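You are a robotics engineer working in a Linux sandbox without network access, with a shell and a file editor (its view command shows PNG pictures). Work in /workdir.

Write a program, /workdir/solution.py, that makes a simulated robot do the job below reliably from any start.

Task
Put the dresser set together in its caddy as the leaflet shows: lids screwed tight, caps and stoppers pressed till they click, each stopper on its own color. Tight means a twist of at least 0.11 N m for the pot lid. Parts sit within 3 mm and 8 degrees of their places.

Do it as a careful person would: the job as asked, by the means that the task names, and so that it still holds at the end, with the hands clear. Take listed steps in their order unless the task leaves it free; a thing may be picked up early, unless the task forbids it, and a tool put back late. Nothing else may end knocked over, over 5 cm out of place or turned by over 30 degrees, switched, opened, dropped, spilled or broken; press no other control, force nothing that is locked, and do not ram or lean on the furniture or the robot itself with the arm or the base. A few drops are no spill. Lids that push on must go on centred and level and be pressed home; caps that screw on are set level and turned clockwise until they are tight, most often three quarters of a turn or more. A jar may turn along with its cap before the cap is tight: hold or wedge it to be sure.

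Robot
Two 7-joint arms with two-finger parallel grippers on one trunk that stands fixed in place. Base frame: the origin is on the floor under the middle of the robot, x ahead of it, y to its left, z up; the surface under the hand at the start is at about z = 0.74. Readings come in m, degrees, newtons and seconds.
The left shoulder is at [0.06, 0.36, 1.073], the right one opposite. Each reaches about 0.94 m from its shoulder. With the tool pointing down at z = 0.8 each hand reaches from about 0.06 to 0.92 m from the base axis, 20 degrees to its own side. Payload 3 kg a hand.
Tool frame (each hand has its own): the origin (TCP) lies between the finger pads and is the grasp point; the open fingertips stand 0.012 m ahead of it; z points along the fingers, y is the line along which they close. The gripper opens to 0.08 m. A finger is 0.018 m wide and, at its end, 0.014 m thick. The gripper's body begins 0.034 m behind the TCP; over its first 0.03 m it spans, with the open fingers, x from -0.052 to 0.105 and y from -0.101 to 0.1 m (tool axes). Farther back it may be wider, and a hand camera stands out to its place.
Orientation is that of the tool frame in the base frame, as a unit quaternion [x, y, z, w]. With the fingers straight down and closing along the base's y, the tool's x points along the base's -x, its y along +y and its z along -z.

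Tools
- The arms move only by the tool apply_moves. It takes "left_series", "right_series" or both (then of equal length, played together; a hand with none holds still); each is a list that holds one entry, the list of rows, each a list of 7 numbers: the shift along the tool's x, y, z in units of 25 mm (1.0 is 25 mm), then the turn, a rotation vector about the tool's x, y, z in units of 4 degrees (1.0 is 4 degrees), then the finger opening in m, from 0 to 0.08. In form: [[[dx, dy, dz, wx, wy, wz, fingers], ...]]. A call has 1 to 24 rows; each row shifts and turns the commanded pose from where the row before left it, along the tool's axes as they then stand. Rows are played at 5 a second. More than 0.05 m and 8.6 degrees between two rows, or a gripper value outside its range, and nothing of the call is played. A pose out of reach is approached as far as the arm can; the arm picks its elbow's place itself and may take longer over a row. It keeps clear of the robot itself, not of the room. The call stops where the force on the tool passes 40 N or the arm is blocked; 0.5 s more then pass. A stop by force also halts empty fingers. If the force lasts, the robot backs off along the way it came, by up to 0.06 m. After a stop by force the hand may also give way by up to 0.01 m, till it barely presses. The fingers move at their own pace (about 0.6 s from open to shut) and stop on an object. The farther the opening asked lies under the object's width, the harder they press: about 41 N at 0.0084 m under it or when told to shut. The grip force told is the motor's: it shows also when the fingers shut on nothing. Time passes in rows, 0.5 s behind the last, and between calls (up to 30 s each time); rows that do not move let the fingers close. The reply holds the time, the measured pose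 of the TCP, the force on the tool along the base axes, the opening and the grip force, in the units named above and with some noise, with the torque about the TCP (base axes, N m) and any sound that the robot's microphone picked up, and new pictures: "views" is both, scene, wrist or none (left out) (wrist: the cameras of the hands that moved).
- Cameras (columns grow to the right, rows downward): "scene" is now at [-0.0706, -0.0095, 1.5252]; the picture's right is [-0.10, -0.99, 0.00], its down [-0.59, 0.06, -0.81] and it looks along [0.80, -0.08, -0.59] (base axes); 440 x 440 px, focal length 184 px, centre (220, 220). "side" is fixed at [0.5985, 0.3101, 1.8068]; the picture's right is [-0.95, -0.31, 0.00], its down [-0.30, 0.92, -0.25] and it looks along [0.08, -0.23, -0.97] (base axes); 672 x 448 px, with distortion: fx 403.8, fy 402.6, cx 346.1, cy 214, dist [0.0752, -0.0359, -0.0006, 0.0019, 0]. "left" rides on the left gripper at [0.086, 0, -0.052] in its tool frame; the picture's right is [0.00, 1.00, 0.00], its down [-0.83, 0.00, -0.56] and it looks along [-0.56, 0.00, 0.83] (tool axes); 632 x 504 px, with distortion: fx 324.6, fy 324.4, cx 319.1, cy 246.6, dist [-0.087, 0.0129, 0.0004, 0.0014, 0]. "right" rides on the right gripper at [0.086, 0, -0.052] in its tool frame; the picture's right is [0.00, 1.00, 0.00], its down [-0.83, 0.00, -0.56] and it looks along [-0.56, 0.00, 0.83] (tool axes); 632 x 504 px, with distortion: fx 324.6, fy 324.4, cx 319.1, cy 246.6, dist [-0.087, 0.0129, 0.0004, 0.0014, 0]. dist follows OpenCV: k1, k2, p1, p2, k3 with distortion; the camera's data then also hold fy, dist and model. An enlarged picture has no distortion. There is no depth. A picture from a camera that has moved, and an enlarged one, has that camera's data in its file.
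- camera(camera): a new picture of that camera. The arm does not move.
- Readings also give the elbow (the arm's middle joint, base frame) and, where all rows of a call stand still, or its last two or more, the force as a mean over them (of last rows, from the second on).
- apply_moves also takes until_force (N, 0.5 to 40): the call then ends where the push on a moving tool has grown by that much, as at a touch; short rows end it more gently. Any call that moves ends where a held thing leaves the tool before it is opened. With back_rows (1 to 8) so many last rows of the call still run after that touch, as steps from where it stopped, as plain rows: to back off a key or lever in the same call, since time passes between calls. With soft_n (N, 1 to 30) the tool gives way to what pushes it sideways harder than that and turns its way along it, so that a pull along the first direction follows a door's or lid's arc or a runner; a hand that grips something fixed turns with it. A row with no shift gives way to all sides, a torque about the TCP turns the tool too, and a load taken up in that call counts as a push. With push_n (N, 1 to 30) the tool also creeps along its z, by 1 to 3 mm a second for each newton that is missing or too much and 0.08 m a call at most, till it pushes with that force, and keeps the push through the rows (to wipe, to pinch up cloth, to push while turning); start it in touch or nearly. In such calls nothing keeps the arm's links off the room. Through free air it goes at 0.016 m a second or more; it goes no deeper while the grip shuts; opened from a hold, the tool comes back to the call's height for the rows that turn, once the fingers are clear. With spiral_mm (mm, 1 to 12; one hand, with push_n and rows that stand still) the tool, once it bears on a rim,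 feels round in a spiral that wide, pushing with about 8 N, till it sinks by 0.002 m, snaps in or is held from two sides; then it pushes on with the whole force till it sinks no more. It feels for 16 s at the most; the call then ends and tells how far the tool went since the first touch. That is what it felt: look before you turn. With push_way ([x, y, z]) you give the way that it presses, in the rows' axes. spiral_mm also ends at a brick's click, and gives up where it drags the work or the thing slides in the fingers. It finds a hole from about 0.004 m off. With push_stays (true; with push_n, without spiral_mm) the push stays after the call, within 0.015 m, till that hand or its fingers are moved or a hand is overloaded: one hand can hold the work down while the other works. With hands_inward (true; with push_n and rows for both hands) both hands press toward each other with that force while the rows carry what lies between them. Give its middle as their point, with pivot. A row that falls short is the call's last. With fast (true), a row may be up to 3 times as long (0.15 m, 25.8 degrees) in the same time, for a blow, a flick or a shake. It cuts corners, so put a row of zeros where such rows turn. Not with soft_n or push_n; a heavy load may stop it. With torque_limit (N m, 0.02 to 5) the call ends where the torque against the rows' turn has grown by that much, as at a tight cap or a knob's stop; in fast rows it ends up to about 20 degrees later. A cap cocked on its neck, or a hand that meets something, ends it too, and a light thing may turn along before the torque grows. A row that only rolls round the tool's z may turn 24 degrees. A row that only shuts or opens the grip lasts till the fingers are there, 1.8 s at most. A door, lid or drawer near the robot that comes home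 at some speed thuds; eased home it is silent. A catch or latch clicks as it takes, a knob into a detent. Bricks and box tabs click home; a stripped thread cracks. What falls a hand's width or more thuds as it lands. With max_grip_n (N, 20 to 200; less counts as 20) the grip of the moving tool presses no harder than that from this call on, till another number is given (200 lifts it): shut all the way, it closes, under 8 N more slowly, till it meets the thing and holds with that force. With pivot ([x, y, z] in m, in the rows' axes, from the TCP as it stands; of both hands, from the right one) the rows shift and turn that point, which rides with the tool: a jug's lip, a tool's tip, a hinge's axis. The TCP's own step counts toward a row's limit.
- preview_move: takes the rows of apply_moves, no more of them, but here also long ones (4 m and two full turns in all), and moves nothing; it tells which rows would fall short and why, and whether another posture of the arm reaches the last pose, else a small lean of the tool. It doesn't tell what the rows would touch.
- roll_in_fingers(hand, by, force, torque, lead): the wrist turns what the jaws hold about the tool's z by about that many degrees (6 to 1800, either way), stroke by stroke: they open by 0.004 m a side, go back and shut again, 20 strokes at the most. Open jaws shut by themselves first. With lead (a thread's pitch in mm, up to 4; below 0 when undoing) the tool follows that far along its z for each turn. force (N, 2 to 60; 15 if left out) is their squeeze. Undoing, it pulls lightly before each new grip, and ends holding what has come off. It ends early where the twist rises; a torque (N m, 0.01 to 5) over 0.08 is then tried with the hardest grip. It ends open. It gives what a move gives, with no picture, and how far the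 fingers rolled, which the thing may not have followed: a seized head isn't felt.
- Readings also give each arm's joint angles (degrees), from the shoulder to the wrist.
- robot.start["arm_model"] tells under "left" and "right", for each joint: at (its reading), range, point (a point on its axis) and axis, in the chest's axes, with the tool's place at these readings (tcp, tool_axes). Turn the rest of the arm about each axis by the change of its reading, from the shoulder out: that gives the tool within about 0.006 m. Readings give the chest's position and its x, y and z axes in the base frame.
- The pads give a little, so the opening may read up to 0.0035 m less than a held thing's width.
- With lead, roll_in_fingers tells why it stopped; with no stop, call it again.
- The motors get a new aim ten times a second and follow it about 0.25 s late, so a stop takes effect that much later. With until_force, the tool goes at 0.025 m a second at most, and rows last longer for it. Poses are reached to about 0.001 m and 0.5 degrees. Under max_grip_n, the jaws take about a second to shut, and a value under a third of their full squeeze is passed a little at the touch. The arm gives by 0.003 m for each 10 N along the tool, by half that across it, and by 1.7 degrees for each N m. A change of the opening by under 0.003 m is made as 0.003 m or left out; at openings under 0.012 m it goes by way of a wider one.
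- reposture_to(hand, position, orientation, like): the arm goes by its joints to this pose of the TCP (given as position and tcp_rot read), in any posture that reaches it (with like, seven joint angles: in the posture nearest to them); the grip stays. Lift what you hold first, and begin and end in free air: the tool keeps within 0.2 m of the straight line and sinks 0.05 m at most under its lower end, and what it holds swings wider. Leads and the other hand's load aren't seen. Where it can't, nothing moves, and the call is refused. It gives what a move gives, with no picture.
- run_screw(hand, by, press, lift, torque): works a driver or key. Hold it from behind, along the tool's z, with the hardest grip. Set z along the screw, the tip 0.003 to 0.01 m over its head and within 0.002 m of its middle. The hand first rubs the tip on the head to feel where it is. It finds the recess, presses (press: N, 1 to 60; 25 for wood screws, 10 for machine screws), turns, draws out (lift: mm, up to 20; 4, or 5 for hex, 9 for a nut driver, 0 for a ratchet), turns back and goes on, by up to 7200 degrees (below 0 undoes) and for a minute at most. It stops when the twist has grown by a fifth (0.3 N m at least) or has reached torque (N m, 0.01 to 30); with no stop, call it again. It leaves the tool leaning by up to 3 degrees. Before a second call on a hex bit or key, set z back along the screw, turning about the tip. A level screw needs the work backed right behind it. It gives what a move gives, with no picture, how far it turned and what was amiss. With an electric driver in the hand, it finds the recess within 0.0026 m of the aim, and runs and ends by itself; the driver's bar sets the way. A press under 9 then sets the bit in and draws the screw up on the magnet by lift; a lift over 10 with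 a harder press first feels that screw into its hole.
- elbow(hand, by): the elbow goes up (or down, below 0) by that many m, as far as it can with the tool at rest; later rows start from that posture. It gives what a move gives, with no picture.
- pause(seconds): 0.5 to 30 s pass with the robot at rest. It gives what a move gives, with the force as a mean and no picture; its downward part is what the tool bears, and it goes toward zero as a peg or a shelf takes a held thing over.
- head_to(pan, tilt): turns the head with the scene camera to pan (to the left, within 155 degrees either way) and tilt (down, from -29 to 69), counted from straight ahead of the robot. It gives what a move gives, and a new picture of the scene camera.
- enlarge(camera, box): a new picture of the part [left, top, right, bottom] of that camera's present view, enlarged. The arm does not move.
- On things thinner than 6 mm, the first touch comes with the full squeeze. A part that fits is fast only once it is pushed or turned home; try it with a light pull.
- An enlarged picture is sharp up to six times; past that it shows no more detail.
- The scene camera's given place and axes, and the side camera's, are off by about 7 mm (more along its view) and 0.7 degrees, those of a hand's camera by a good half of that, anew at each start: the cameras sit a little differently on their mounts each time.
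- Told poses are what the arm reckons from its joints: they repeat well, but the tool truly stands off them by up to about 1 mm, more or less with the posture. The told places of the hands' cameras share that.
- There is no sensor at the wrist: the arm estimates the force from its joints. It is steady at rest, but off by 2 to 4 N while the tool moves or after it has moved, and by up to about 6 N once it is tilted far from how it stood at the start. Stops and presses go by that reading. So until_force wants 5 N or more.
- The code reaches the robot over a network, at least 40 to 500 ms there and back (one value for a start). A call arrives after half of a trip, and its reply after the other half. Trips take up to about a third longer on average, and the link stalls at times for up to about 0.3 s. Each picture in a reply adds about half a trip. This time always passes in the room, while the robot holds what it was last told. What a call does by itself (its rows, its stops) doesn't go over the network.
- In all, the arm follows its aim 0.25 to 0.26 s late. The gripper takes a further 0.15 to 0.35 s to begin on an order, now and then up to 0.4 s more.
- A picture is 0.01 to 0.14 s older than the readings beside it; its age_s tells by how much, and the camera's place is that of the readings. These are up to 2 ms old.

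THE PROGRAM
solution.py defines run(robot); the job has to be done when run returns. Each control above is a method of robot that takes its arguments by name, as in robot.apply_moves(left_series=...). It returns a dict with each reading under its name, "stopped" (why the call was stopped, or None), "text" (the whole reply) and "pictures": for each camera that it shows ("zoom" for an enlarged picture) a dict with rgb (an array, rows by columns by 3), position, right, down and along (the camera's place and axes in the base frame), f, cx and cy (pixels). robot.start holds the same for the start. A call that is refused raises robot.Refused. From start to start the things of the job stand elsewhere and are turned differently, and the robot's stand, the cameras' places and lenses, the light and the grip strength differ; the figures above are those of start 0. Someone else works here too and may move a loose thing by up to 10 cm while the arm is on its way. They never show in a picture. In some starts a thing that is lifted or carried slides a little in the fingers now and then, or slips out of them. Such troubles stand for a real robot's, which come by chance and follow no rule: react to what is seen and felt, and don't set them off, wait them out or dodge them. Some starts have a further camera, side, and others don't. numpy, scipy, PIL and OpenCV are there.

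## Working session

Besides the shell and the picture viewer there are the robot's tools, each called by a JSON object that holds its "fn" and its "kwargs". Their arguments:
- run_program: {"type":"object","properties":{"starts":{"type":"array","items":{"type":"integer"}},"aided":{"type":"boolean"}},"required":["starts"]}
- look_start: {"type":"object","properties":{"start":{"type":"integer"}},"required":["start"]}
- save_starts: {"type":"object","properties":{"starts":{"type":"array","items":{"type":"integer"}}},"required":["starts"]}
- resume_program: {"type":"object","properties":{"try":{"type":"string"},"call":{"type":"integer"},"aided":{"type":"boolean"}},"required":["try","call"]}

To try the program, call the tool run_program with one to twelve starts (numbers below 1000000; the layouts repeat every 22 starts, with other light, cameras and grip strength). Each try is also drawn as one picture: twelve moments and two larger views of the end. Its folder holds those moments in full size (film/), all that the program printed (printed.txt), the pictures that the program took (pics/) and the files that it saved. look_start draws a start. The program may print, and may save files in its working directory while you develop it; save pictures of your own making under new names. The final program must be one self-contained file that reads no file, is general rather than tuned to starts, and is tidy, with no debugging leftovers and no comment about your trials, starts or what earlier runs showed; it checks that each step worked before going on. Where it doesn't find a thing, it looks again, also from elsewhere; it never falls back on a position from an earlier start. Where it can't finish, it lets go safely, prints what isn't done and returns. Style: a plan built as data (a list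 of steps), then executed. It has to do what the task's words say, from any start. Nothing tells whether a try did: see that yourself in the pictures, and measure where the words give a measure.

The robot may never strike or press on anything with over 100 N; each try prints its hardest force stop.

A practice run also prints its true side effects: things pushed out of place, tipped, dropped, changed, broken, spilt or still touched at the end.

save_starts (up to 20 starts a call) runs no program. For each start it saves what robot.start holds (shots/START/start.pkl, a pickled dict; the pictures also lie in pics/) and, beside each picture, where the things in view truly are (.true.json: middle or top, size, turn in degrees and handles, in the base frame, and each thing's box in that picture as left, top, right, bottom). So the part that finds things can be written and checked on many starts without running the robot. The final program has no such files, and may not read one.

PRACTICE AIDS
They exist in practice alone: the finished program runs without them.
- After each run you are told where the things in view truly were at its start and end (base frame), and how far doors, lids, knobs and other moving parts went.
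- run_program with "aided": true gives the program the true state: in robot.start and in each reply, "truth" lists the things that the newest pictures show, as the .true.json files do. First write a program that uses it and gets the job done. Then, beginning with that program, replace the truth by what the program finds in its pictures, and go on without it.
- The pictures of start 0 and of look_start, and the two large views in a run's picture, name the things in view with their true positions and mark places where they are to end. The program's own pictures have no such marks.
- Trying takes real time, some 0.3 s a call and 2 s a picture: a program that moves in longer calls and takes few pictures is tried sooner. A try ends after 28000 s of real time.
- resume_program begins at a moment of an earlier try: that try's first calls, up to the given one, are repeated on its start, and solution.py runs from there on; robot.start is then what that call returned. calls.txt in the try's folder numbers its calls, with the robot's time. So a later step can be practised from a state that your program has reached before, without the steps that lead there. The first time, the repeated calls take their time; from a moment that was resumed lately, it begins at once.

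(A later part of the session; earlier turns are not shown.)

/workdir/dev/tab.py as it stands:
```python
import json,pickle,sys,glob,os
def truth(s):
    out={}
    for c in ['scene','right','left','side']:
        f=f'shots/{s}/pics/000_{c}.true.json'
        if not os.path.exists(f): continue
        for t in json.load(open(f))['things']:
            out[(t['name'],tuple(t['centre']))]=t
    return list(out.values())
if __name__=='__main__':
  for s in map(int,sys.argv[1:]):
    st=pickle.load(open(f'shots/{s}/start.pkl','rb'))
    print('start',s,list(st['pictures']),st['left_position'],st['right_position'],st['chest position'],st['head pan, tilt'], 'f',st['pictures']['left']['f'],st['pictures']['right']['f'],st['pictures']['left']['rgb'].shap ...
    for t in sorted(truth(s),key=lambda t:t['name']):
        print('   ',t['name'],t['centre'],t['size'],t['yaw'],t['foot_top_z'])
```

```bash
cd /workdir; cat > dev/mont.py <<'E'
import sys,cv2,numpy as np
def mont(files,out,cols=3,scale=1.0):
    ims=[cv2.imread(f) for f in files]
    ims=[cv2.resize(i,None,fx=scale,fy=scale,interpolation=cv2.INTER_AREA if scale<1 else cv2.INTER_CUBIC) for i in ims]
    h=max(i.shape[0] for i in ims); w=max(i.shape[1] for i in ims)
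    rows=(len(ims)+cols-1)//cols
    M=np.zeros((rows*h,cols*w,3),np.uint8)
    for k,(i,f) in enumerate(zip(ims,files)):
        r,c=divmod(k,cols); M[r*h:r*h+i.shape[0],c*w:c*w+i.shape[1]]=i
        cv2.putText(M,'/'.join(f.split('/')[-3:])[-34:],(c*w+3,r*h+14),0,0.45,(0,255,255),1)
    cv2.imwrite(out,M)
if __name__=='__main__':
    mont(sys.argv[4:],sys.argv[1],int(sys.argv[2]),float(sys.argv[3]))
E
python3 dev/mont.py view/a.png 3 1 shots/{1,2,3}/pics/000_right.png shots/{1,2,3}/pics/000_left.png
python3 dev/mont.py view/b.png 4 1 shots/{1,2,3,4,5,6,7,8}/pics/000_scene.png
python3 - <<'E'
import sys; sys.path.insert(0,'dev')
from tab import *
import numpy as np, collections
D=collections.defaultdict(list)
for s in range(40):
    st=pickle.load(open(f'shots/{s}/start.pkl','rb'))
    T=truth(s)
    print(s,len(T),list(st['pictures']),st['left_position'],st['right_position'],st['left_tcp_rot'],st['right_tcp_rot'],st['head pan, tilt'],[ (t['centre'],t['yaw']) for t in T if t['name']=='dresser caddy'])
    for t in T: D[(t['name'],tuple(t['size']))].append(t['centre']+[t['yaw']])
for k,v in D.items():
    v=np.array(v); print(k,len(v),v.min(0),v.max(0))
E
```

```text
0 16 ['scene', 'right', 'left', 'side'] [0.5748, 0.1968, 1.0178] [0.587, -0.2022, 1.0602] [-0.001, 1.0, 0.0, 0.0] [0.0, 1.0, 0.0, 0.0] [-5.8, 36.2] [([0.76, 0.01, 0.764], -116.0)]
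1 15 ['scene', 'right', 'left', 'side'] [0.6689, 0.1846, 1.0201] [0.3529, -0.6601, 1.0191] [0.0, 1.0, 0.0, 0.0] [-0.001, 1.0, 0.0, 0.0] [2.2, 45.1] [([0.814, -0.038, 0.764], -91.0)]
2 16 ['scene', 'right', 'left', 'side'] [0.5753, 0.1931, 0.9941] [0.6532, -0.243, 1.0799] [-0.001, 1.0, 0.0, 0.0] [0.0, 1.0, 0.0, 0.0] [-2.2, 34.3] [([0.749, -0.018, 0.764], -99.0)]
3 16 ['scene', 'right', 'left', 'side'] [0.6183, 0.2216, 1.0524] [0.5521, -0.1937, 1.0314] [0.0, 1.0, 0.0, 0.0] [-0.001, 1.0, 0.0, 0.0] [-7.2, 49.9] [([0.807, -0.029, 0.764], -85.0)]
4 16 ['scene', 'right', 'left', 'side'] [0.6241, 0.2873, 1.0146] [0.5331, -0.2272, 1.0419] [0.0, 1.0, 0.0, 0.0] [0.002, 1.0, 0.001, 0.001] [-2.0, 34.3] [([0.732, -0.02, 0.764], -110.0)]
5 16 ['scene', 'right', 'left', 'side'] [0.5815, 0.3007, 1.036] [0.5901, -0.2789, 1.0354] [0.0, 1.0, 0.0, 0.0] [-0.001, 1.0, 0.0, 0.0] [-4.2, 42.4] [([0.775, 0.019, 0.764], -79.0)]
6 16 ['scene', 'right', 'left', 'side'] [0.5651, 0.1685, 0.9838] [0.531, -0.292, 1.0817] [0.0, 1.0, 0.0, 0.0] [0.0, 1.0, 0.0, 0.0] [-3.9, 47.7] [([0.737, -0.034, 0.764], -65.0)]
7 16 ['scene', 'right', 'left', 'side'] [0.4922, 0.1883, 1.0585] [0.5812, -0.2494, 1.0849] [0.001, 1.0, -0.001, -0.001] [0.0, 1.0, 0.0, 0.0] [1.9, 39.1] [([0.742, -0.017, 0.764], -74.0)]
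8 16 ['scene', 'right', 'left', 'side'] [0.5162, 0.2856, 1.0713] [0.5724, -0.2595, 1.0728] [0.0, 1.0, -0.001, 0.0] [-0.001, 1.0, 0.0, 0.0] [-2.3, 48.0] [([0.777, 0.008, 0.764], -95.0)]
9 16 ['scene', 'right', 'left', 'side'] [0.6456, 0.2273, 0.9894] [0.5102, -0.2991, 1.0117] [-0.001, 1.0, 0.0, 0.0] [0.0, 1.0, 0.0, 0.0] [-2.6, 43.6] [([0.78, -0.025, 0.764], -72.0)]
10 16 ['scene', 'right', 'left', 'side'] [0.5441, 0.1726, 1.09] [0.5714, -0.2629, 1.0575] [-0.001, 1.0, 0.0, 0.0] [-0.001, 1.0, 0.0, 0.0] [3.8, 51.2] [([0.757, -0.006, 0.764], -108.0)]
11 16 ['scene', 'right', 'left', 'side'] [0.4851, 0.2024, 0.9974] [0.5239, -0.2359, 1.0712] [0.0, 1.0, 0.0, 0.0] [-0.001, 1.0, 0.0, 0.0] [5.1, 50.2] [([0.773, -0.048, 0.764], -84.0)]
12 16 ['scene', 'right', 'left', 'side'] [0.6556, 0.1769, 1.0413] [0.5556, -0.2323, 1.0198] [0.0, 1.0, 0.0, 0.001] [-0.001, 1.0, 0.0, 0.0] [2.3, 37.9] [([0.783, -0.038, 0.764], -80.0)]
13 15 ['scene', 'right', 'left', 'side'] [0.6303, 0.1937, 1.0136] [0.444, -0.7409, 0.9835] [0.0, 1.0, 0.0, 0.0] [0.0, 1.0, 0.0, 0.0] [-4.2, 49.3] [([0.789, -0.038, 0.764], -100.0)]
14 16 ['scene', 'right', 'left', 'side'] [0.5627, 0.1802, 1.0717] [0.6079, -0.3051, 1.0642] [-0.001, 1.0, 0.0, 0.0] [-0.001, 1.0, 0.0, 0.0] [3.9, 51.8] [([0.746, -0.009, 0.764], -118.0)]
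15 16 ['scene', 'right', 'left', 'side'] [0.6149, 0.2656, 1.0074] [0.526, -0.2033, 1.0845] [0.0, 1.0, 0.0, 0.0] [0.0, 1.0, 0.0, 0.0] [0.5, 31.9] [([0.774, 0.015, 0.764], -106.0)]
16 16 ['scene', 'right', 'left', 'side'] [0.5884, 0.2988, 1.0646] [0.643, -0.2565, 1.0722] [-0.001, 1.0, 0.003, 0.001] [-0.001, 1.0, 0.001, 0.001] [0.2, 47.6] [([0.764, 0.026, 0.764], -90.0)]
17 16 ['scene', 'right', 'left', 'side'] [0.5506, 0.2292, 1.0757] [0.5483, -0.2229, 1.084] [0.0, 1.0, 0.0, 0.0] [0.0, 1.0, 0.0, 0.0] [-1.6, 43.6] [([0.777, -0.047, 0.764], -104.0)]
18 16 ['scene', 'right', 'left', 'side'] [0.6534, 0.1882, 1.0873] [0.6056, -0.2843, 1.0628] [0.0, 1.0, 0.0, 0.0] [-0.001, 1.0, -0.001, 0.0] [-1.4, 45.8] [([0.756, -0.042, 0.764], -80.0)]
19 16 ['scene', 'right', 'left', 'side'] [0.6605, 0.2115, 1.0423] [0.5549, -0.2293, 1.0788] [0.001, 1.0, 0.0, -0.001] [0.0, 1.0, 0.0, 0.0] [-7.8, 41.8] [([0.768, -0.036, 0.764], -67.0)]
20 16 ['scene', 'right', 'left', 'side'] [0.4952, 0.2243, 1.0423] [0.5668, -0.2173, 0.9844] [0.0, 1.0, 0.0, 0.0] [0.0, 1.0, 0.0, 0.0] [-3.2, 43.7] [([0.759, -0.022, 0.764], -77.0)]
21 16 ['scene', 'right', 'left', 'side'] [0.5501, 0.2026, 1.0803] [0.4689, -0.2522, 1.0817] [0.0, 1.0, 0.0, 0.0] [0.001, 1.0, 0.0, 0.0] [-6.3, 35.8] [([0.741, 0.007, 0.764], -82.0)]
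22 16 ['scene', 'right', 'left', 'side'] [0.6142, 0.283, 0.9997] [0.5696, -0.2421, 1.0796] [-0.001, 1.0, 0.0, 0.0] [-0.001, 1.0, 0.0, 0.0] [2.8, 35.7] [([0.76, 0.01, 0.764], -116.0)]
23 16 ['scene', 'right', 'left', 'side'] [0.555, 0.1443, 1.0664] [0.5051, -0.2205, 1.0916] [0.0, 1.0, 0.0, 0.0] [-0.001, 1.0, -0.001, 0.001] [-0.6, 41.2] [([0.814, -0.038, 0.764], -91.0)]
24 16 ['scene', 'right', 'left', 'side'] [0.371, 0.6412, 1.0247] [0.5496, -0.2681, 1.0694] [0.0, 1.0, 0.0, 0.0] [0.0, 1.0, 0.0, -0.001] [-3.4, 45.2] [([0.749, -0.019, 0.764], -99.0)]
25 16 ['scene', 'right', 'left', 'side'] [0.5645, 0.2588, 0.998] [0.6264, -0.2426, 1.0132] [-0.001, 1.0, 0.0, 0.0] [-0.001, 1.0, 0.0, 0.0] [-9.3, 55.7] [([0.807, -0.029, 0.764], -85.0)]
26 16 ['scene', 'right', 'left', 'side'] [0.5236, 0.2044, 1.0073] [0.5994, -0.3027, 1.0394] [0.0, 1.0, 0.0, 0.0] [0.0, 1.0, 0.0, 0.0] [4.2, 48.6] [([0.732, -0.019, 0.764], -110.0)]
27 16 ['scene', 'right', 'left', 'side'] [0.6174, 0.2526, 0.9868] [0.5254, -0.2576, 1.0526] [0.0, 1.0, 0.0, 0.0] [0.0, 1.0, 0.0, 0.0] [1.6, 53.4] [([0.775, 0.019, 0.764], -79.0)]
28 16 ['scene', 'right', 'left', 'side'] [0.5558, 0.198, 1.0825] [0.4996, -0.2847, 1.0552] [-0.001, 1.0, 0.0, 0.0] [-0.001, 1.0, 0.0, 0.0] [-1.2, 47.8] [([0.737, -0.034, 0.764], -65.0)]
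29 16 ['scene', 'right', 'left', 'side'] [0.6558, 0.2145, 1.0217] [0.5824, -0.2839, 1.0703] [0.0, 1.0, 0.0, 0.0] [-0.001, 1.0, 0.0, -0.001] [2.8, 48.3] [([0.742, -0.017, 0.764], -74.0)]
30 16 ['scene', 'right', 'left', 'side'] [0.4636, 0.2257, 1.048] [0.6317, -0.2357, 1.0665] [0.0, 1.0, 0.0, 0.0] [0.0, 1.0, 0.0, 0.001] [-1.6, 38.5] [([0.777, 0.008, 0.764], -95.0)]
31 16 ['scene', 'right', 'left', 'side'] [0.4773, 0.2013, 1.0443] [0.4961, -0.233, 1.0445] [0.0, 1.0, 0.0, 0.0] [0.0, 1.0, 0.0, 0.0] [-4.3, 35.6] [([0.78, -0.025, 0.764], -72.0)]
32 16 ['scene', 'right', 'left', 'side'] [0.4798, 0.1944, 1.0185] [0.6448, -0.2498, 1.0726] [0.001, 1.0, 0.0, 0.0] [0.0, 1.0, 0.0, 0.0] [3.4, 37.7] [([0.757, -0.006, 0.764], -108.0)]
33 16 ['scene', 'right', 'left', 'side'] [0.572, 0.2829, 1.0087] [0.5607, -0.3013, 1.054] [0.0, 1.0, 0.0, 0.0] [0.0, 1.0, 0.0, 0.0] [5.2, 51.3] [([0.773, -0.048, 0.764], -84.0)]
34 16 ['scene', 'right', 'left', 'side'] [0.5884, 0.1917, 1.0727] [0.5012, -0.2608, 1.0188] [-0.001, 1.0, 0.0, 0.001] [-0.001, 1.0, 0.0, 0.0] [2.6, 49.2] [([0.783, -0.038, 0.764], -80.0)]
35 16 ['scene', 'right', 'left', 'side'] [0.5638, 0.2773, 1.0273] [0.6166, -0.2556, 1.069] [0.0, 1.0, 0.0, 0.0] [0.0, 1.0, 0.0, 0.001] [2.9, 48.3] [([0.789, -0.038, 0.764], -100.0)]
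36 16 ['scene', 'right', 'left', 'side'] [0.4879, 0.187, 1.0338] [0.5702, -0.2651, 1.0815] [0.0, 1.0, 0.001, -0.001] [-0.001, 1.0, 0.0, 0.0] [-1.4, 39.8] [([0.746, -0.009, 0.764], -118.0)]
37 16 ['scene', 'right', 'left', 'side'] [0.5665, 0.2404, 1.0916] [0.5915, -0.2538, 1.0745] [-0.001, 1.0, 0.0, 0.0] [-0.001, 1.0, 0.0, 0.0] [2.9, 54.9] [([0.774, 0.016, 0.764], -106.0)]
38 16 ['scene', 'right', 'left', 'side'] [0.4744, 0.2456, 1.0618] [0.5129, -0.1787, 1.0859] [0.0, 1.0, 0.0, 0.0] [0.001, 1.0, 0.0, 0.0] [-4.4, 36.1] [([0.764, 0.026, 0.764], -90.0)]
39 16 ['scene', 'right', 'left', 'side'] [0.6605, 0.2141, 1.0146] [0.5673, -0.2972, 1.0449] [0.0, 1.0, 0.0, 0.0] [-0.001, 1.0, 0.001, 0.0] [0.7, 47.6] [([0.777, -0.047, 0.764], -104.0)]
('dresser caddy', (0.27, 0.15, 0.048)) 40 [ 7.32e-01 -4.80e-02  7.64e-01 -1.18e+02] [ 8.14e-01  2.60e-02  7.64e-01 -6.50e+01]
('scent bottle', (0.038, 0.038, 0.071)) 40 [   0.751    0.174    0.775 -121.   ] [  0.899   0.338   0.775 -53.   ]
('scent bottle', (0.042, 0.042, 0.071)) 40 [   0.712    0.258    0.775 -126.   ] [  0.945   0.423   0.775 -51.   ]
('scent bottle', (0.05, 0.028, 0.071)) 40 [ 7.44e-01  1.10e-01  7.75e-01 -1.28e+02] [  0.945   0.242   0.775 -55.   ]
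('cream pot', (0.044, 0.044, 0.04)) 80 [ 5.71e-01  1.15e-01  7.60e-01 -1.30e+02] [  0.8     0.383   0.76  -56.   ]
('open lipstick', (0.019, 0.019, 0.059)) 80 [   0.634   -0.341    0.773 -117.   ] [  0.754  -0.178   0.773 -59.   ]
('bottle stopper', (0.022, 0.022, 0.04)) 120 [   0.574   -0.424    0.765 -117.   ] [  0.694  -0.194   0.765 -59.   ]
('pot lid', (0.043, 0.043, 0.017)) 80 [   0.721   -0.39     0.748 -128.   ] [  0.933  -0.182   0.748 -56.   ]
('lipstick cap', (0.021, 0.021, 0.038)) 80 [   0.634   -0.427    0.763 -117.   ] [  0.756  -0.266   0.763 -59.   ]
('stopper board', (0.18, 0.11, 0.016)) 38 [   0.604   -0.369    0.748 -117.   ] [  0.715  -0.244   0.748 -59.   ]
```

View /workdir/view/a.png

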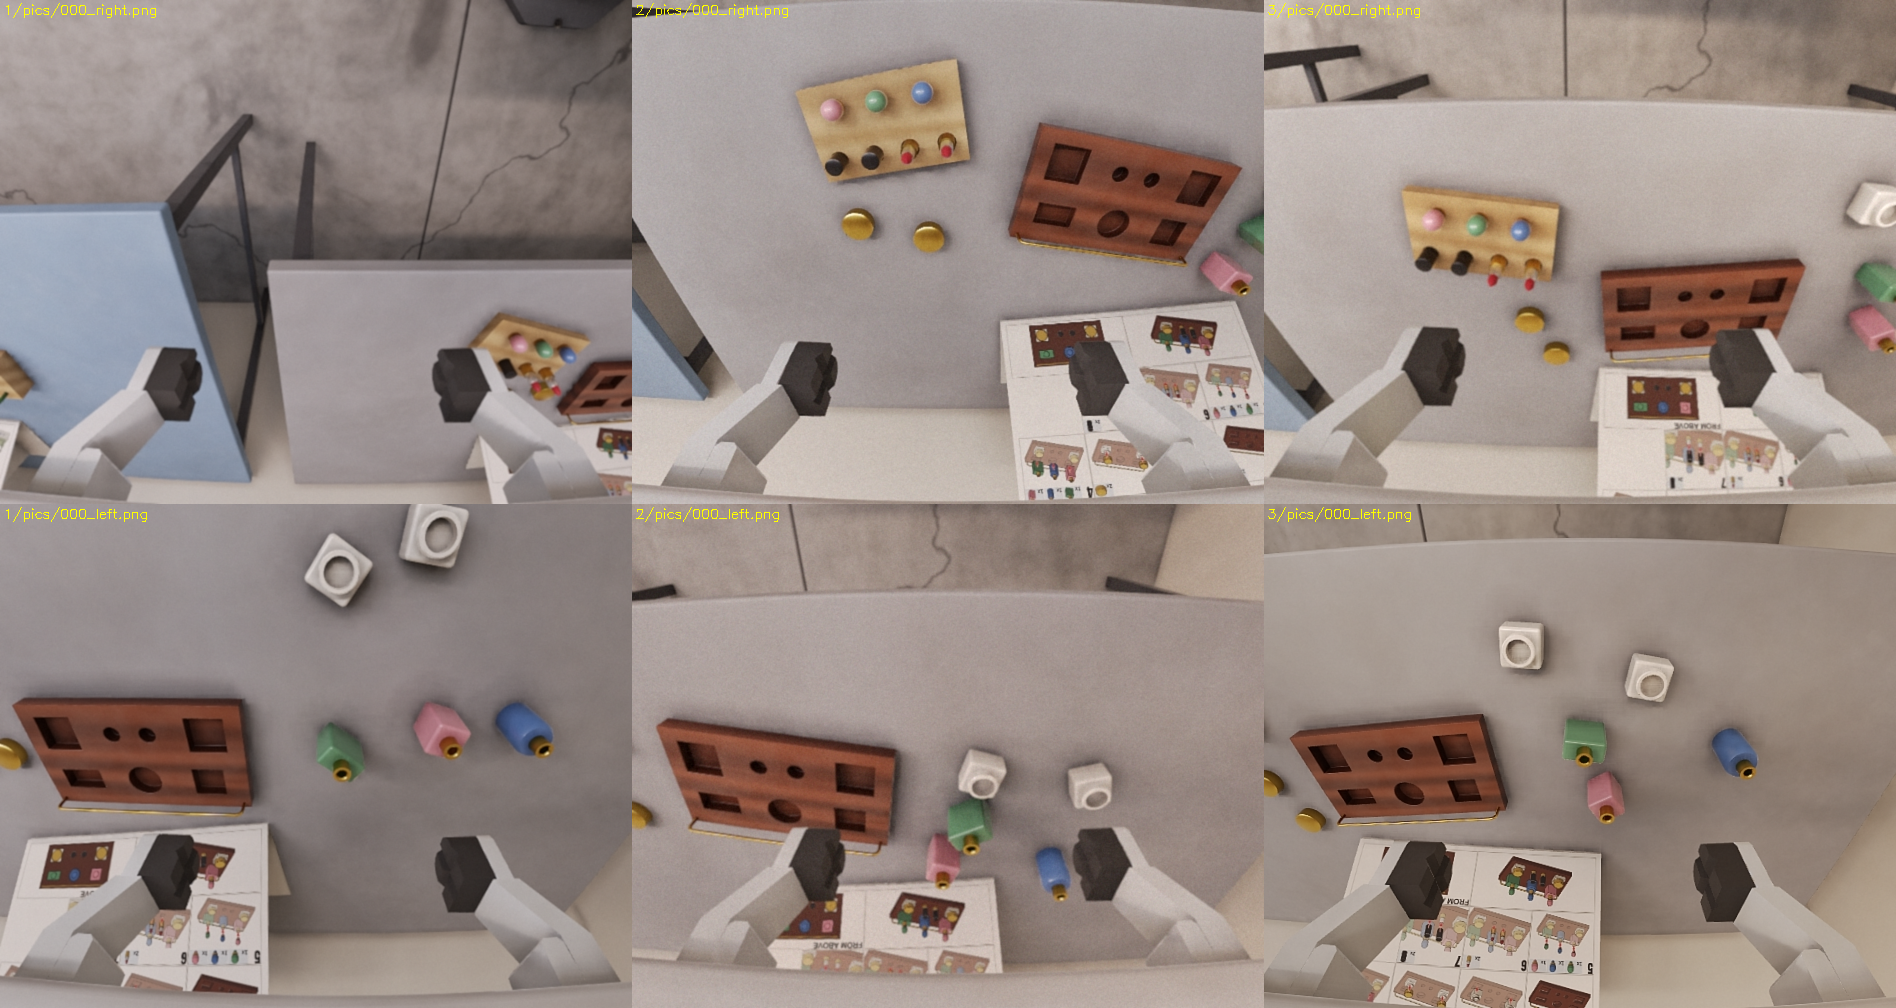

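View /workdir/view/b.png

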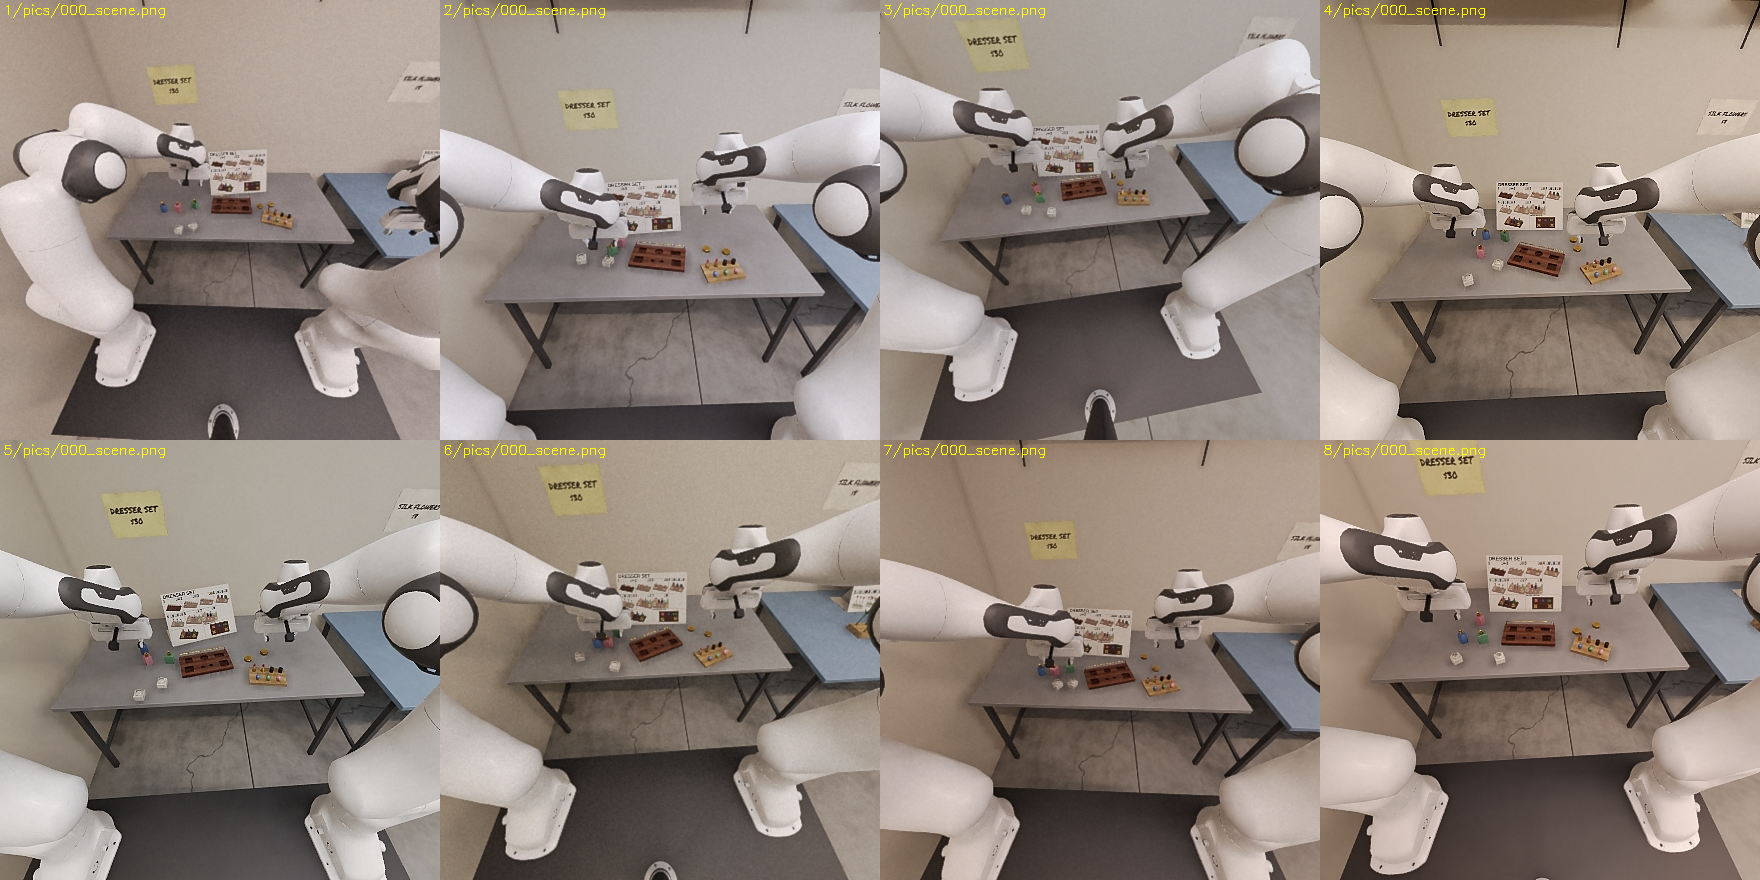

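```bash
cd /workdir; cat > solution.py <<'E'
import numpy as np, pickle, cv2
from scipy.spatial.transform import Rotation as Rot

def down(yaw=0., pitch=0.):
    return Rot.from_euler('z',yaw,degrees=True)*Rot.from_euler('y',-pitch,degrees=True)*Rot.from_quat([0,1,0,0])

class A:
    def __init__(s,robot):
        s.robot=robot; s.r=robot.start; s.n=0
    def pose(s,h):
        return np.array(s.r[h+'_position']),Rot.from_quat(s.r[h+'_tcp_rot'])
    def go(s,h,p,R,g=0.08,**kw):
        p0,R0=s.pose(h); p=np.array(p)
        rv=(R0.inv()*R).as_rotvec()
        n=int(max(1,np.ceil(np.linalg.norm(p-p0)/0.04),np.ceil(np.degrees(np.linalg.norm(rv))/8)))
        rows=[];Rc=R0
        for i in range(n):
            rows.append(list(Rc.inv().apply((p-p0)/n)/0.025)+list(np.degrees(rv)/n/4)+[g]); Rc=Rc*Rot.from_rotvec(rv/n)
        rows=[[float(v) for v in r] for r in rows]
        while rows:
            s.r=s.robot.apply_moves(**{h+'_series':[rows[:24]]},**kw); rows=rows[24:]
        q,Q=s.pose(h)
        print('go',h,p,'err mm',np.round((q-p)*1000,2),'deg',np.round(np.degrees((Q*R.inv()).as_rotvec()),2),s.r['stopped'],s.r['time'],s.r[h+'_joint angles'],s.r[h+'_ft_force'])
    def shot(s,cam,name,box=None):
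        r=s.robot.camera(camera=cam) if box is None else s.robot.enlarge(camera=cam,box=box)
        p=list(r['pictures'].values())[0]
        print(name,list(r.keys()),r['text'][:300],{k:(v if k!='rgb' else v.shape) for k,v in p.items()})
        cv2.imwrite(name+'.png',p['rgb'][:,:,::-1])
        pickle.dump((p,s.r),open(name+'.pkl','wb'))

def run(robot):
    a=A(robot)
    print(dir(robot))
    a.go('left',[0.55,0.40,1.05],down())
    print(a.r['text'])
    a.go('right',[0.80,-0.05,1.02],down(0,20))
    a.shot('right','leaf1')
    a.shot('right','leaf1z',[158,60,474,312])
    a.go('right',[0.88,-0.03,1.08],down(0,10))
    a.shot('right','leaf2')
    a.shot('scene','sc')
    a.go('right',[0.6,-0.35,1.05],down())
    a.shot('scene','sc2',[180,165,260,245])
    a.shot('side','sd',[120,0,330,200])
    a.go('right',[0.76,-0.0,0.92],down())
    a.shot('right','caddy')
    a.go('right',[0.70,-0.33,0.88],down())
    a.shot('right','board')
    a.shot('right','boardz',[158,60,474,312])
    a.go('right',[0.72,-0.19,0.84],down())
    a.shot('right','lid')
    a.go('left',[0.6,0.21,0.85],down())
    a.shot('left','pot')
    a.go('left',[0.82,0.28,0.90],down())
    a.shot('left','bot')
    a.shot('left','botz',[158,100,474,352])
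E
```

```text
(no output)
```

{"fn": "run_program", "kwargs": {"starts": [0], "aided": true}}

```text
start 0: the program ran to its end; ended at 25 s after 22 calls; force stops 0; side effects: none; picture: runs/003_start0/film.png
truly, at the start (base frame, m): dresser caddy middle [0.76, 0.01, 0.764], turned -116.0 degrees; scent bottle middle [0.871, 0.32, 0.775], turned -114.0 degrees; scent bottle middle [0.944, 0.306, 0.775], turned -93.0 degrees; scent bottle middle [0.796, 0.234, 0.775], turned -78.0 degrees; cream pot middle [0.604, 0.21, 0.76], turned -81.0 degrees; open lipstick middle [0.748, -0.301, 0.773], turned -117.0 degrees; cream pot middle [0.694, 0.342, 0.76], turned -74.0 degrees; open lipstick middle [0.728, -0.34, 0.773], turned -117.0 degrees; bottle stopper middle [0.642, -0.378, 0.765], turned -117.0 degrees; bottle stopper middle [0.687, -0.288, 0.765], turned -117.0 degrees; bottle stopper middle [0.665, -0.333, 0.765], turned -117.0 degrees; pot lid middle [0.744, -0.189, 0.748], turned -62.0 degrees; lipstick cap middle [0.709, -0.38, 0.763], turned -117.0 degrees; pot lid middle [0.859, -0.305, 0.748], turned -85.0 degrees; lipstick cap middle [0.689, -0.419, 0.763], turned -117.0 degrees; stopper board middle [0.692, -0.346, 0.748], turned -117.0 degrees
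truly, at the end (base frame, m): dresser caddy middle [0.76, 0.01, 0.764], turned -116.0 degrees; scent bottle middle [0.871, 0.32, 0.775], turned -114.0 degrees; scent bottle middle [0.944, 0.306, 0.775], turned -93.0 degrees; scent bottle middle [0.796, 0.234, 0.775], turned -78.0 degrees; cream pot middle [0.604, 0.21, 0.76], turned -81.0 degrees; open lipstick middle [0.748, -0.301, 0.773], turned -117.0 degrees; cream pot middle [0.694, 0.342, 0.76], turned -74.0 degrees; open lipstick middle [0.728, -0.34, 0.773], turned -117.0 degrees; bottle stopper middle [0.642, -0.378, 0.765], turned -117.0 degrees; bottle stopper middle [0.687, -0.288, 0.765], turned -117.0 degrees; bottle stopper middle [0.665, -0.333, 0.765], turned -117.0 degrees; pot lid middle [0.744, -0.189, 0.748], turned -62.0 degrees; lipstick cap middle [0.709, -0.38, 0.763], turned -117.0 degrees; pot lid middle [0.859, -0.305, 0.748], turned -85.0 degrees; lipstick cap middle [0.689, -0.419, 0.763], turned -117.0 degrees; stopper board middle [0.692, -0.346, 0.748], turned -117.0 degrees
ial', 'age_s': 0.097, 'rgb': (504, 632, 3)}
boardz ['stopped', 'text', '1.90 times; it has an f, cx and cy of its own', 'truth', 'pictures'] 1.90 times; it has an f, cx and cy of its own {'position': array([ 0.6125, -0.3297,  0.9297]), 'right': array([0.0051, 1.    , 0.0065]), 'down': array([ 0.8246, -0.008 ,  0.5657]), 'along': array([ 0.5657,  0.0025, -0.8246]), 'f': 616.5, 'cx': 323.6, 'cy': 375.5, 'age_s': 0.126, 'rgb': (504, 632, 3)}
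go right [ 0.72 -0.19  0.84] err mm [-1.  -1.  -0.3] deg [0.   0.34 0.  ] None 20.3 [13.7, 39.7, 0.8, 95.8, -0.7, 44.7, 14.7] [0.5, 1.4, -1.1]
lid ['stopped', 'text', 'taken', 'truth', 'pictures'] taken {'position': array([ 0.6332, -0.1909,  0.8916]), 'right': array([-1.6e-03,  1.0e+00,  1.0e-04]), 'down': array([0.8295, 0.0013, 0.5585]), 'along': array([ 0.5585,  0.001 , -0.8295]), 'f': 324.6, 'cx': 319.1, 'cy': 246.6, 'fy': 324.4, 'dist': array([-0.087 ,  0.0129,  0.0004,  0.0014,  0.    ]), 'model': 'radial', 'age_s': 0.128, 'rgb': (504, 632, 3)}
go left [0.6  0.21 0.85] err mm [-0.4 -0.6 -0.1] deg [0.11 0.11 0.11] None 22.7 [12.8, 22.1, 2.7, 125.1, -2.0, 33.0, 17.1] [-2.9, -0.4, 0.4]
pot ['stopped', 'text', 'taken', 'truth', 'pictures'] taken {'position': array([0.5126, 0.2111, 0.9018]), 'right': array([-0.0021,  1.    ,  0.0015]), 'down': array([0.8278, 0.0009, 0.5609]), 'along': array([ 0.5609,  0.0024, -0.8278]), 'f': 324.6, 'cx': 319.1, 'cy': 246.6, 'fy': 324.4, 'dist': array([-0.087 ,  0.0129,  0.0004,  0.0014,  0.    ]), 'model': 'radial', 'age_s': 0.119, 'rgb': (504, 632, 3)}
go left [0.82 0.28 0.9 ] err mm [-0.3 -0.8  0.3] deg [-0.11  0.11 -0.46] None 24.8 [5.4, 50.8, 1.1, 66.3, -0.8, 63.0, 5.9] [-2.6, 0.2, 0.7]
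bot ['stopped', 'text', 'taken', 'truth', 'pictures'] taken {'position': array([0.7327, 0.2811, 0.9525]), 'right': array([ 7.3e-03,  1.0e+00, -7.0e-04]), 'down': array([ 0.8272, -0.0056,  0.5619]), 'along': array([ 0.5619, -0.0047, -0.8271]), 'f': 324.6, 'cx': 319.1, 'cy': 246.6, 'fy': 324.4, 'dist': array([-0.087 ,  0.0129,  0.0004,  0.0014,  0.    ]), 'model': 'radial', 'age_s': 0.129, 'rgb': (504, 632, 3)}
botz ['stopped', 'text', '1.92 times; it has an f, cx and cy of its own', 'truth', 'pictures'] 1.92 times; it has an f, cx and cy of its own {'position': array([0.7328, 0.2813, 0.9527]), 'right': array([ 7.3e-03,  1.0e+00, -3.0e-04]), 'down': array([ 0.8261, -0.0058,  0.5635]), 'along': array([ 0.5635, -0.0043, -0.826 ]), 'f': 623.8, 'cx': 323.3, 'cy': 294.5, 'age_s': 0.104, 'rgb': (504, 632, 3)}
```

```bash
cd /workdir; ls -R runs | head -100; cat runs/003_start0/printed.txt | cut -c1-400; cat runs/003_start0/calls.txt
```

```text
runs:
003_start0

runs/003_start0:
board.pkl
board.png
boardz.pkl
boardz.png
bot.pkl
bot.png
botz.pkl
botz.png
caddy.pkl
caddy.png
calls.txt
film
film.png
leaf1.pkl
leaf1.png
leaf1z.pkl
leaf1z.png
leaf2.pkl
leaf2.png
lid.pkl
lid.png
pics
pot.pkl
pot.png
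printed.txt
sc.pkl
sc.png
sc2.pkl
sc2.png
sd.pkl
sd.png
solution.py

runs/003_start0/film:
00_0s.png
01_0s.png
02_7s.png
03_7s.png
04_8s.png
05_8s.png
06_15s.png
07_15s.png
08_20s.png
09_20s.png
10_25s.png
11_25s.png

runs/003_start0/pics:
000_left.json
000_left.png
000_right.json
000_right.png
000_scene.json
000_scene.png
000_side.json
000_side.png
003_right.json
003_right.png
004_zoom.json
004_zoom.png
007_right.json
007_right.png
008_scene.json
008_scene.png
010_zoom.json
010_zoom.png
011_zoom.json
011_zoom.png
014_right.json
014_right.png
016_right.json
016_right.png
017_zoom.json
017_zoom.png
020_right.json
020_right.png
022_left.json
022_left.png
024_left.json
024_left.png
025_zoom.json
025_zoom.png
['Refused', '__class__', '__delattr__', '__dict__', '__dir__', '__doc__', '__eq__', '__firstlineno__', '__format__', '__ge__', '__getattr__', '__getattribute__', '__getstate__', '__gt__', '__hash__', '__init__', '__init_subclass__', '__le__', '__lt__', '__module__', '__ne__', '__new__', '__reduce__', '__reduce_ex__', '__repr__', '__setattr__', '__sizeof__', '__static_attributes__', '__str__', '__s
go left [0.55 0.4  1.05] err mm [0.1 1.1 0. ] deg [-0.23  0.    0.  ] None 1.8 [1.3, -8.2, -6.0, 131.2, -0.8, 57.0, -4.2] [-1.6, -1.9, 1.4]
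time: 1.8
left_position: [0.5501, 0.4011, 1.05]
left_tcp_rot: [0.0, 1.0, -0.002, 0.0]
left_ft_force: [-1.6, -1.9, 1.4]
left_ft_torque: [0.16, -0.12, 0.32]
left_opening: 0.08
left_grasp_force: 0.1
left_joint angles: [1.3, -8.2, -6.0, 131.2, -0.8, 57.0, -4.2]
left_elbow: [0.0959, 0.3681, 1.3971]
right_position: [0.587, -0.2023, 1.0602]
right_tcp_rot: [0.0, 1.0, 0.0, 0.0]
right_ft_force: [0.4, 0.0, 0.1]
right_ft_torque: [0.12, 0.0, 0.08]
right_opening: 0.08
right_grasp_force: 0.1
right_joint angles: [12.3, 1.0, 4.3, 119.0, -0.1, 60.0, 16.7]
right_elbow: [0.1441, -0.3349, 1.3881]
left joints allow a turn about the tool's z of: [210.0, -120.0]
chest position: [0.0001, -0.0001, 1.0731]
chest axes: [[1.0, 0.0, -0.0001], [0.0, 1.0, 0.0001], [0.0001, -0.0001, 1.0]]
head pan, tilt: [-5.8, 36.2]
go right [ 0.8  -0.05  1.02] err mm [-0.3 -1.1  1. ] deg [ 0.25 -0.15 -0.07] None 4.6 [21.7, 40.2, 3.2, 72.5, -13.1, 49.5, 31.0] [0.5, 0.3, -0.6]
leaf1 ['stopped', 'text', 'taken', 'truth', 'pictures'] taken {'position': array([ 0.7009, -0.0509,  1.0398]), 'right': array([0.002 , 1.    , 0.0047]), 'down': array([ 0.5838, -0.005 ,  0.812 ]), 'along': array([ 0.812 ,  0.0011, -0.5838]), 'f': 324.6, 'cx': 319.1, 'cy': 246.6, 'fy': 324.4, 'dist': array([-0.087 ,  0.0129,  0.0004,  0.0014,  0.    ]), 'model': 'radial', 'age_s': 0.127, 'rgb': (50
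leaf1z ['stopped', 'text', '1.90 times; it has an f, cx and cy of its own', 'truth', 'pictures'] 1.90 times; it has an f, cx and cy of its own {'position': array([ 0.7009, -0.0509,  1.0398]), 'right': array([0.002 , 1.    , 0.0046]), 'down': array([ 0.5838, -0.0049,  0.8119]), 'along': array([ 0.812 ,  0.001 , -0.5838]), 'f': 616.5, 'cx': 323.6, 'cy': 375.5, 'age_s': 0.113, 'rgb': (504, 632, 3)}
go right [ 0.88 -0.03  1.08] err mm [-44.4 -10.9 -32.9] deg [ 0.01 -5.4  -0.11] None 7.3 [22.7, 62.8, 3.6, 27.4, -9.8, 75.9, 25.3] [0.6, 0.1, -0.1]
leaf2 ['stopped', 'text', 'taken', 'truth', 'pictures'] taken {'position': array([ 0.739 , -0.0404,  1.0734]), 'right': array([ 7.e-04,  1.e+00, -1.e-04]), 'down': array([ 6.478e-01, -4.000e-04,  7.617e-01]), 'along': array([ 7.617e-01, -6.000e-04, -6.478e-01]), 'f': 324.6, 'cx': 319.1, 'cy': 246.6, 'fy': 324.4, 'dist': array([-0.087 ,  0.0129,  0.0004,  0.0014,  0.    ]), 'model': 'radial', 'age_
sc ['stopped', 'text', 'taken', 'truth', 'pictures'] taken {'position': array([-0.0706, -0.0095,  1.5252]), 'right': array([-0.1006, -0.9949,  0.    ]), 'down': array([-0.5882,  0.0595, -0.8066]), 'along': array([ 0.8025, -0.0812, -0.5912]), 'f': 184.4, 'cx': 220.0, 'cy': 220.0, 'age_s': 0.128, 'rgb': (440, 440, 3)}
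go right [ 0.6  -0.35  1.05] err mm [2.1 1.1 0.1] deg [0.11 0.   0.34] None 11.6 [7.4, 0.3, -6.3, 121.4, 0.1, 58.3, 0.8] [0.6, 1.2, -1.3]
sc2 ['stopped', 'text', '5.50 times; it has an f, cx and cy of its own', 'truth', 'pictures'] 5.50 times; it has an f, cx and cy of its own {'position': array([-0.0706, -0.0095,  1.5252]), 'right': array([-0.1007, -0.9949,  0.    ]), 'down': array([-0.5881,  0.0595, -0.8066]), 'along': array([ 0.8025, -0.0812, -0.5911]), 'f': 1014.3, 'cx': 220.0, 'cy': 302.5, 'age_s': 0.12, 'rgb': (440, 440, 3)}
sd ['stopped', 'text', '2.27 times; it has an f, cx and cy of its own', 'truth', 'pictures'] 2.27 times; it has an f, cx and cy of its own {'position': array([0.5985, 0.3101, 1.8068]), 'right': array([-0.9503, -0.3112,  0.    ]), 'down': array([-0.3016,  0.9211, -0.2461]), 'along': array([ 0.0766, -0.2339, -0.9692]), 'f': 918.3, 'cx': 607.0, 'cy': 479.1, 'age_s': 0.126, 'rgb': (448, 672, 3)}
go right [ 0.76 -0.    0.92] err mm [ 1.1 -0.7 -0.9] deg [-0.34  0.    0.  ] None 14.8 [26.1, 57.4, 2.2, 51.6, -2.3, 71.1, 28.0] [-1.4, 0.7, 1.4]
caddy ['stopped', 'text', 'taken', 'truth', 'pictures'] taken {'position': array([ 0.6748, -0.    ,  0.9691]), 'right': array([-0.0018,  1.    , -0.0054]), 'down': array([0.828 , 0.0046, 0.5607]), 'along': array([ 0.5607, -0.0034, -0.828 ]), 'f': 324.6, 'cx': 319.1, 'cy': 246.6, 'fy': 324.4, 'dist': array([-0.087 ,  0.0129,  0.0004,  0.0014,  0.    ]), 'model': 'radial', 'age_s': 0.107, 'rgb': (50
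go right [ 0.7  -0.33  0.88] err mm [-1.6 -1.4 -1.5] deg [ 0.34 -0.23 -0.46] None 17.6 [3.4, 29.4, -0.9, 107.3, 1.3, 43.0, 2.1] [0.3, 1.2, -0.7]
board ['stopped', 'text', 'taken', 'truth', 'pictures'] taken {'position': array([ 0.6122, -0.3302,  0.9295]), 'right': array([0.0056, 1.    , 0.007 ]), 'down': array([ 0.8246, -0.0086,  0.5656]), 'along': array([ 0.5657,  0.0027, -0.8246]), 'f': 324.6, 'cx': 319.1, 'cy': 246.6, 'fy': 324.4, 'dist': array([-0.087 ,  0.0129,  0.0004,  0.0014,  0.    ]), 'model': 'radial', 'age_s': 0.097, 'rgb': (50
boardz ['stopped', 'text', '1.90 times; it has an f, cx and cy of its own', 'truth', 'pictures'] 1.90 times; it has an f, cx and cy of its own {'position': array([ 0.6125, -0.3297,  0.9297]), 'right': array([0.0051, 1.    , 0.0065]), 'down': array([ 0.8246, -0.008 ,  0.5657]), 'along': array([ 0.5657,  0.0025, -0.8246]), 'f': 616.5, 'cx': 323.6, 'cy': 375.5, 'age_s': 0.126, 'rgb': (504, 632, 3)}
go right [ 0.72 -0.19  0.84] err mm [-1.  -1.  -0.3] deg [0.   0.34 0.  ] None 20.3 [13.7, 39.7, 0.8, 95.8, -0.7, 44.7, 14.7] [0.5, 1.4, -1.1]
lid ['stopped', 'text', 'taken', 'truth', 'pictures'] taken {'position': array([ 0.6332, -0.1909,  0.8916]), 'right': array([-1.6e-03,  1.0e+00,  1.0e-04]), 'down': array([0.8295, 0.0013, 0.5585]), 'along': array([ 0.5585,  0.001 , -0.8295]), 'f': 324.6, 'cx': 319.1, 'cy': 246.6, 'fy': 324.4, 'dist': array([-0.087 ,  0.0129,  0.0004,  0.0014,  0.    ]), 'model': 'radial', 'age_s': 0.128, 'rgb': (5
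go left [0.6  0.21 0.85] err mm [-0.4 -0.6 -0.1] deg [0.11 0.11 0.11] None 22.7 [12.8, 22.1, 2.7, 125.1, -2.0, 33.0, 17.1] [-2.9, -0.4, 0.4]
pot ['stopped', 'text', 'taken', 'truth', 'pictures'] taken {'position': array([0.5126, 0.2111, 0.9018]), 'right': array([-0.0021,  1.    ,  0.0015]), 'down': array([0.8278, 0.0009, 0.5609]), 'along': array([ 0.5609,  0.0024, -0.8278]), 'f': 324.6, 'cx': 319.1, 'cy': 246.6, 'fy': 324.4, 'dist': array([-0.087 ,  0.0129,  0.0004,  0.0014,  0.    ]), 'model': 'radial', 'age_s': 0.119, 'rgb': (504, 63
go left [0.82 0.28 0.9 ] err mm [-0.3 -0.8  0.3] deg [-0.11  0.11 -0.46] None 24.8 [5.4, 50.8, 1.1, 66.3, -0.8, 63.0, 5.9] [-2.6, 0.2, 0.7]
bot ['stopped', 'text', 'taken', 'truth', 'pictures'] taken {'position': array([0.7327, 0.2811, 0.9525]), 'right': array([ 7.3e-03,  1.0e+00, -7.0e-04]), 'down': array([ 0.8272, -0.0056,  0.5619]), 'along': array([ 0.5619, -0.0047, -0.8271]), 'f': 324.6, 'cx': 319.1, 'cy': 246.6, 'fy': 324.4, 'dist': array([-0.087 ,  0.0129,  0.0004,  0.0014,  0.    ]), 'model': 'radial', 'age_s': 0.129, 'rgb': (5
botz ['stopped', 'text', '1.92 times; it has an f, cx and cy of its own', 'truth', 'pictures'] 1.92 times; it has an f, cx and cy of its own {'position': array([0.7328, 0.2813, 0.9527]), 'right': array([ 7.3e-03,  1.0e+00, -3.0e-04]), 'down': array([ 0.8261, -0.0058,  0.5635]), 'along': array([ 0.5635, -0.0043, -0.826 ]), 'f': 623.8, 'cx': 323.3, 'cy': 294.5, 'age_s': 0.104, 'rgb': (504, 632, 3)}
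1 1.8 s apply_moves
2 4.6 s apply_moves
3 4.7 s camera
4 4.9 s enlarge
5 7.3 s apply_moves
6 7.4 s camera
7 7.7 s camera
8 11.6 s apply_moves
9 11.7 s enlarge
10 11.9 s enlarge
11 14.8 s apply_moves
12 15.0 s camera
13 17.6 s apply_moves
14 17.8 s camera
15 18.0 s enlarge
16 20.3 s apply_moves
17 20.4 s camera
18 22.7 s apply_moves
19 22.9 s camera
20 24.8 s apply_moves
21 24.9 s camera
22 25.1 s enlarge
```

View /workdir/runs/003_start0/film.png

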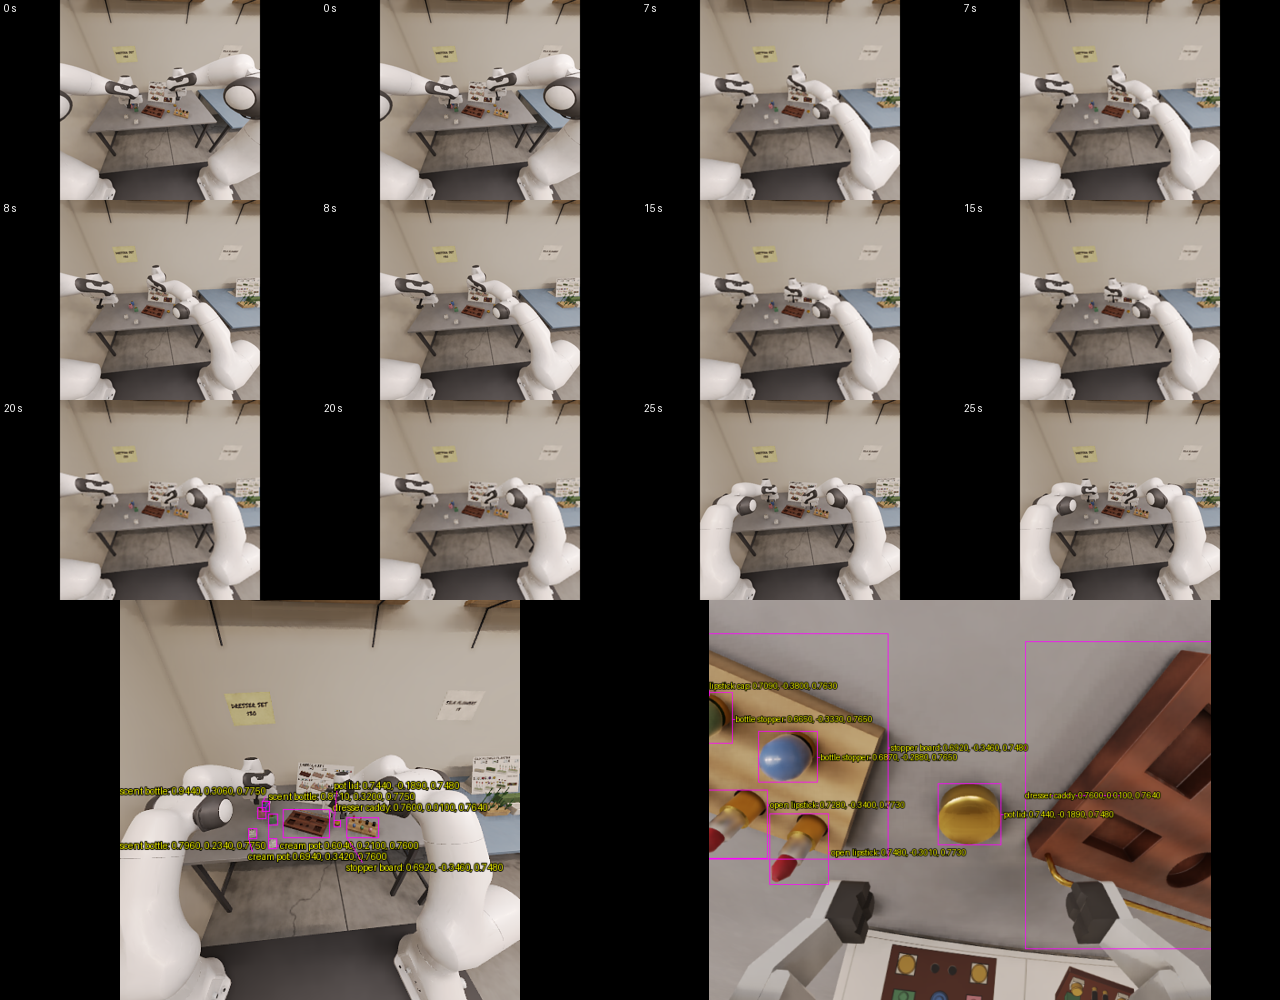

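```bash
cd /workdir; python3 - <<'E'
import cv2,numpy as np
d='runs/003_start0/'
a=cv2.rotate(cv2.imread(d+'leaf1z.png'),cv2.ROTATE_180); b=cv2.rotate(cv2.imread(d+'leaf2.png'),cv2.ROTATE_180)
c=cv2.imread(d+'sc2.png'); 
cv2.imwrite('view/l1.png',cv2.resize(a,None,fx=1.5,fy=1.5,interpolation=cv2.INTER_CUBIC));cv2.imwrite('view/l2.png',cv2.resize(b,None,fx=1.5,fy=1.5,interpolation=cv2.INTER_CUBIC));cv2.imwrite('view/l3.png',cv2.resize(c,None,fx=1.7,fy=1.7,interpolation=cv2.INTER_CUBIC))
E
python3 dev/mont.py view/a.png 2 1 view/l1.png view/l2.png view/l3.png runs/003_start0/sd.png
python3 dev/mont.py view/b.png 3 1 runs/003_start0/{caddy,board,boardz,lid,pot,botz}.png
```

```text
(no output)
```

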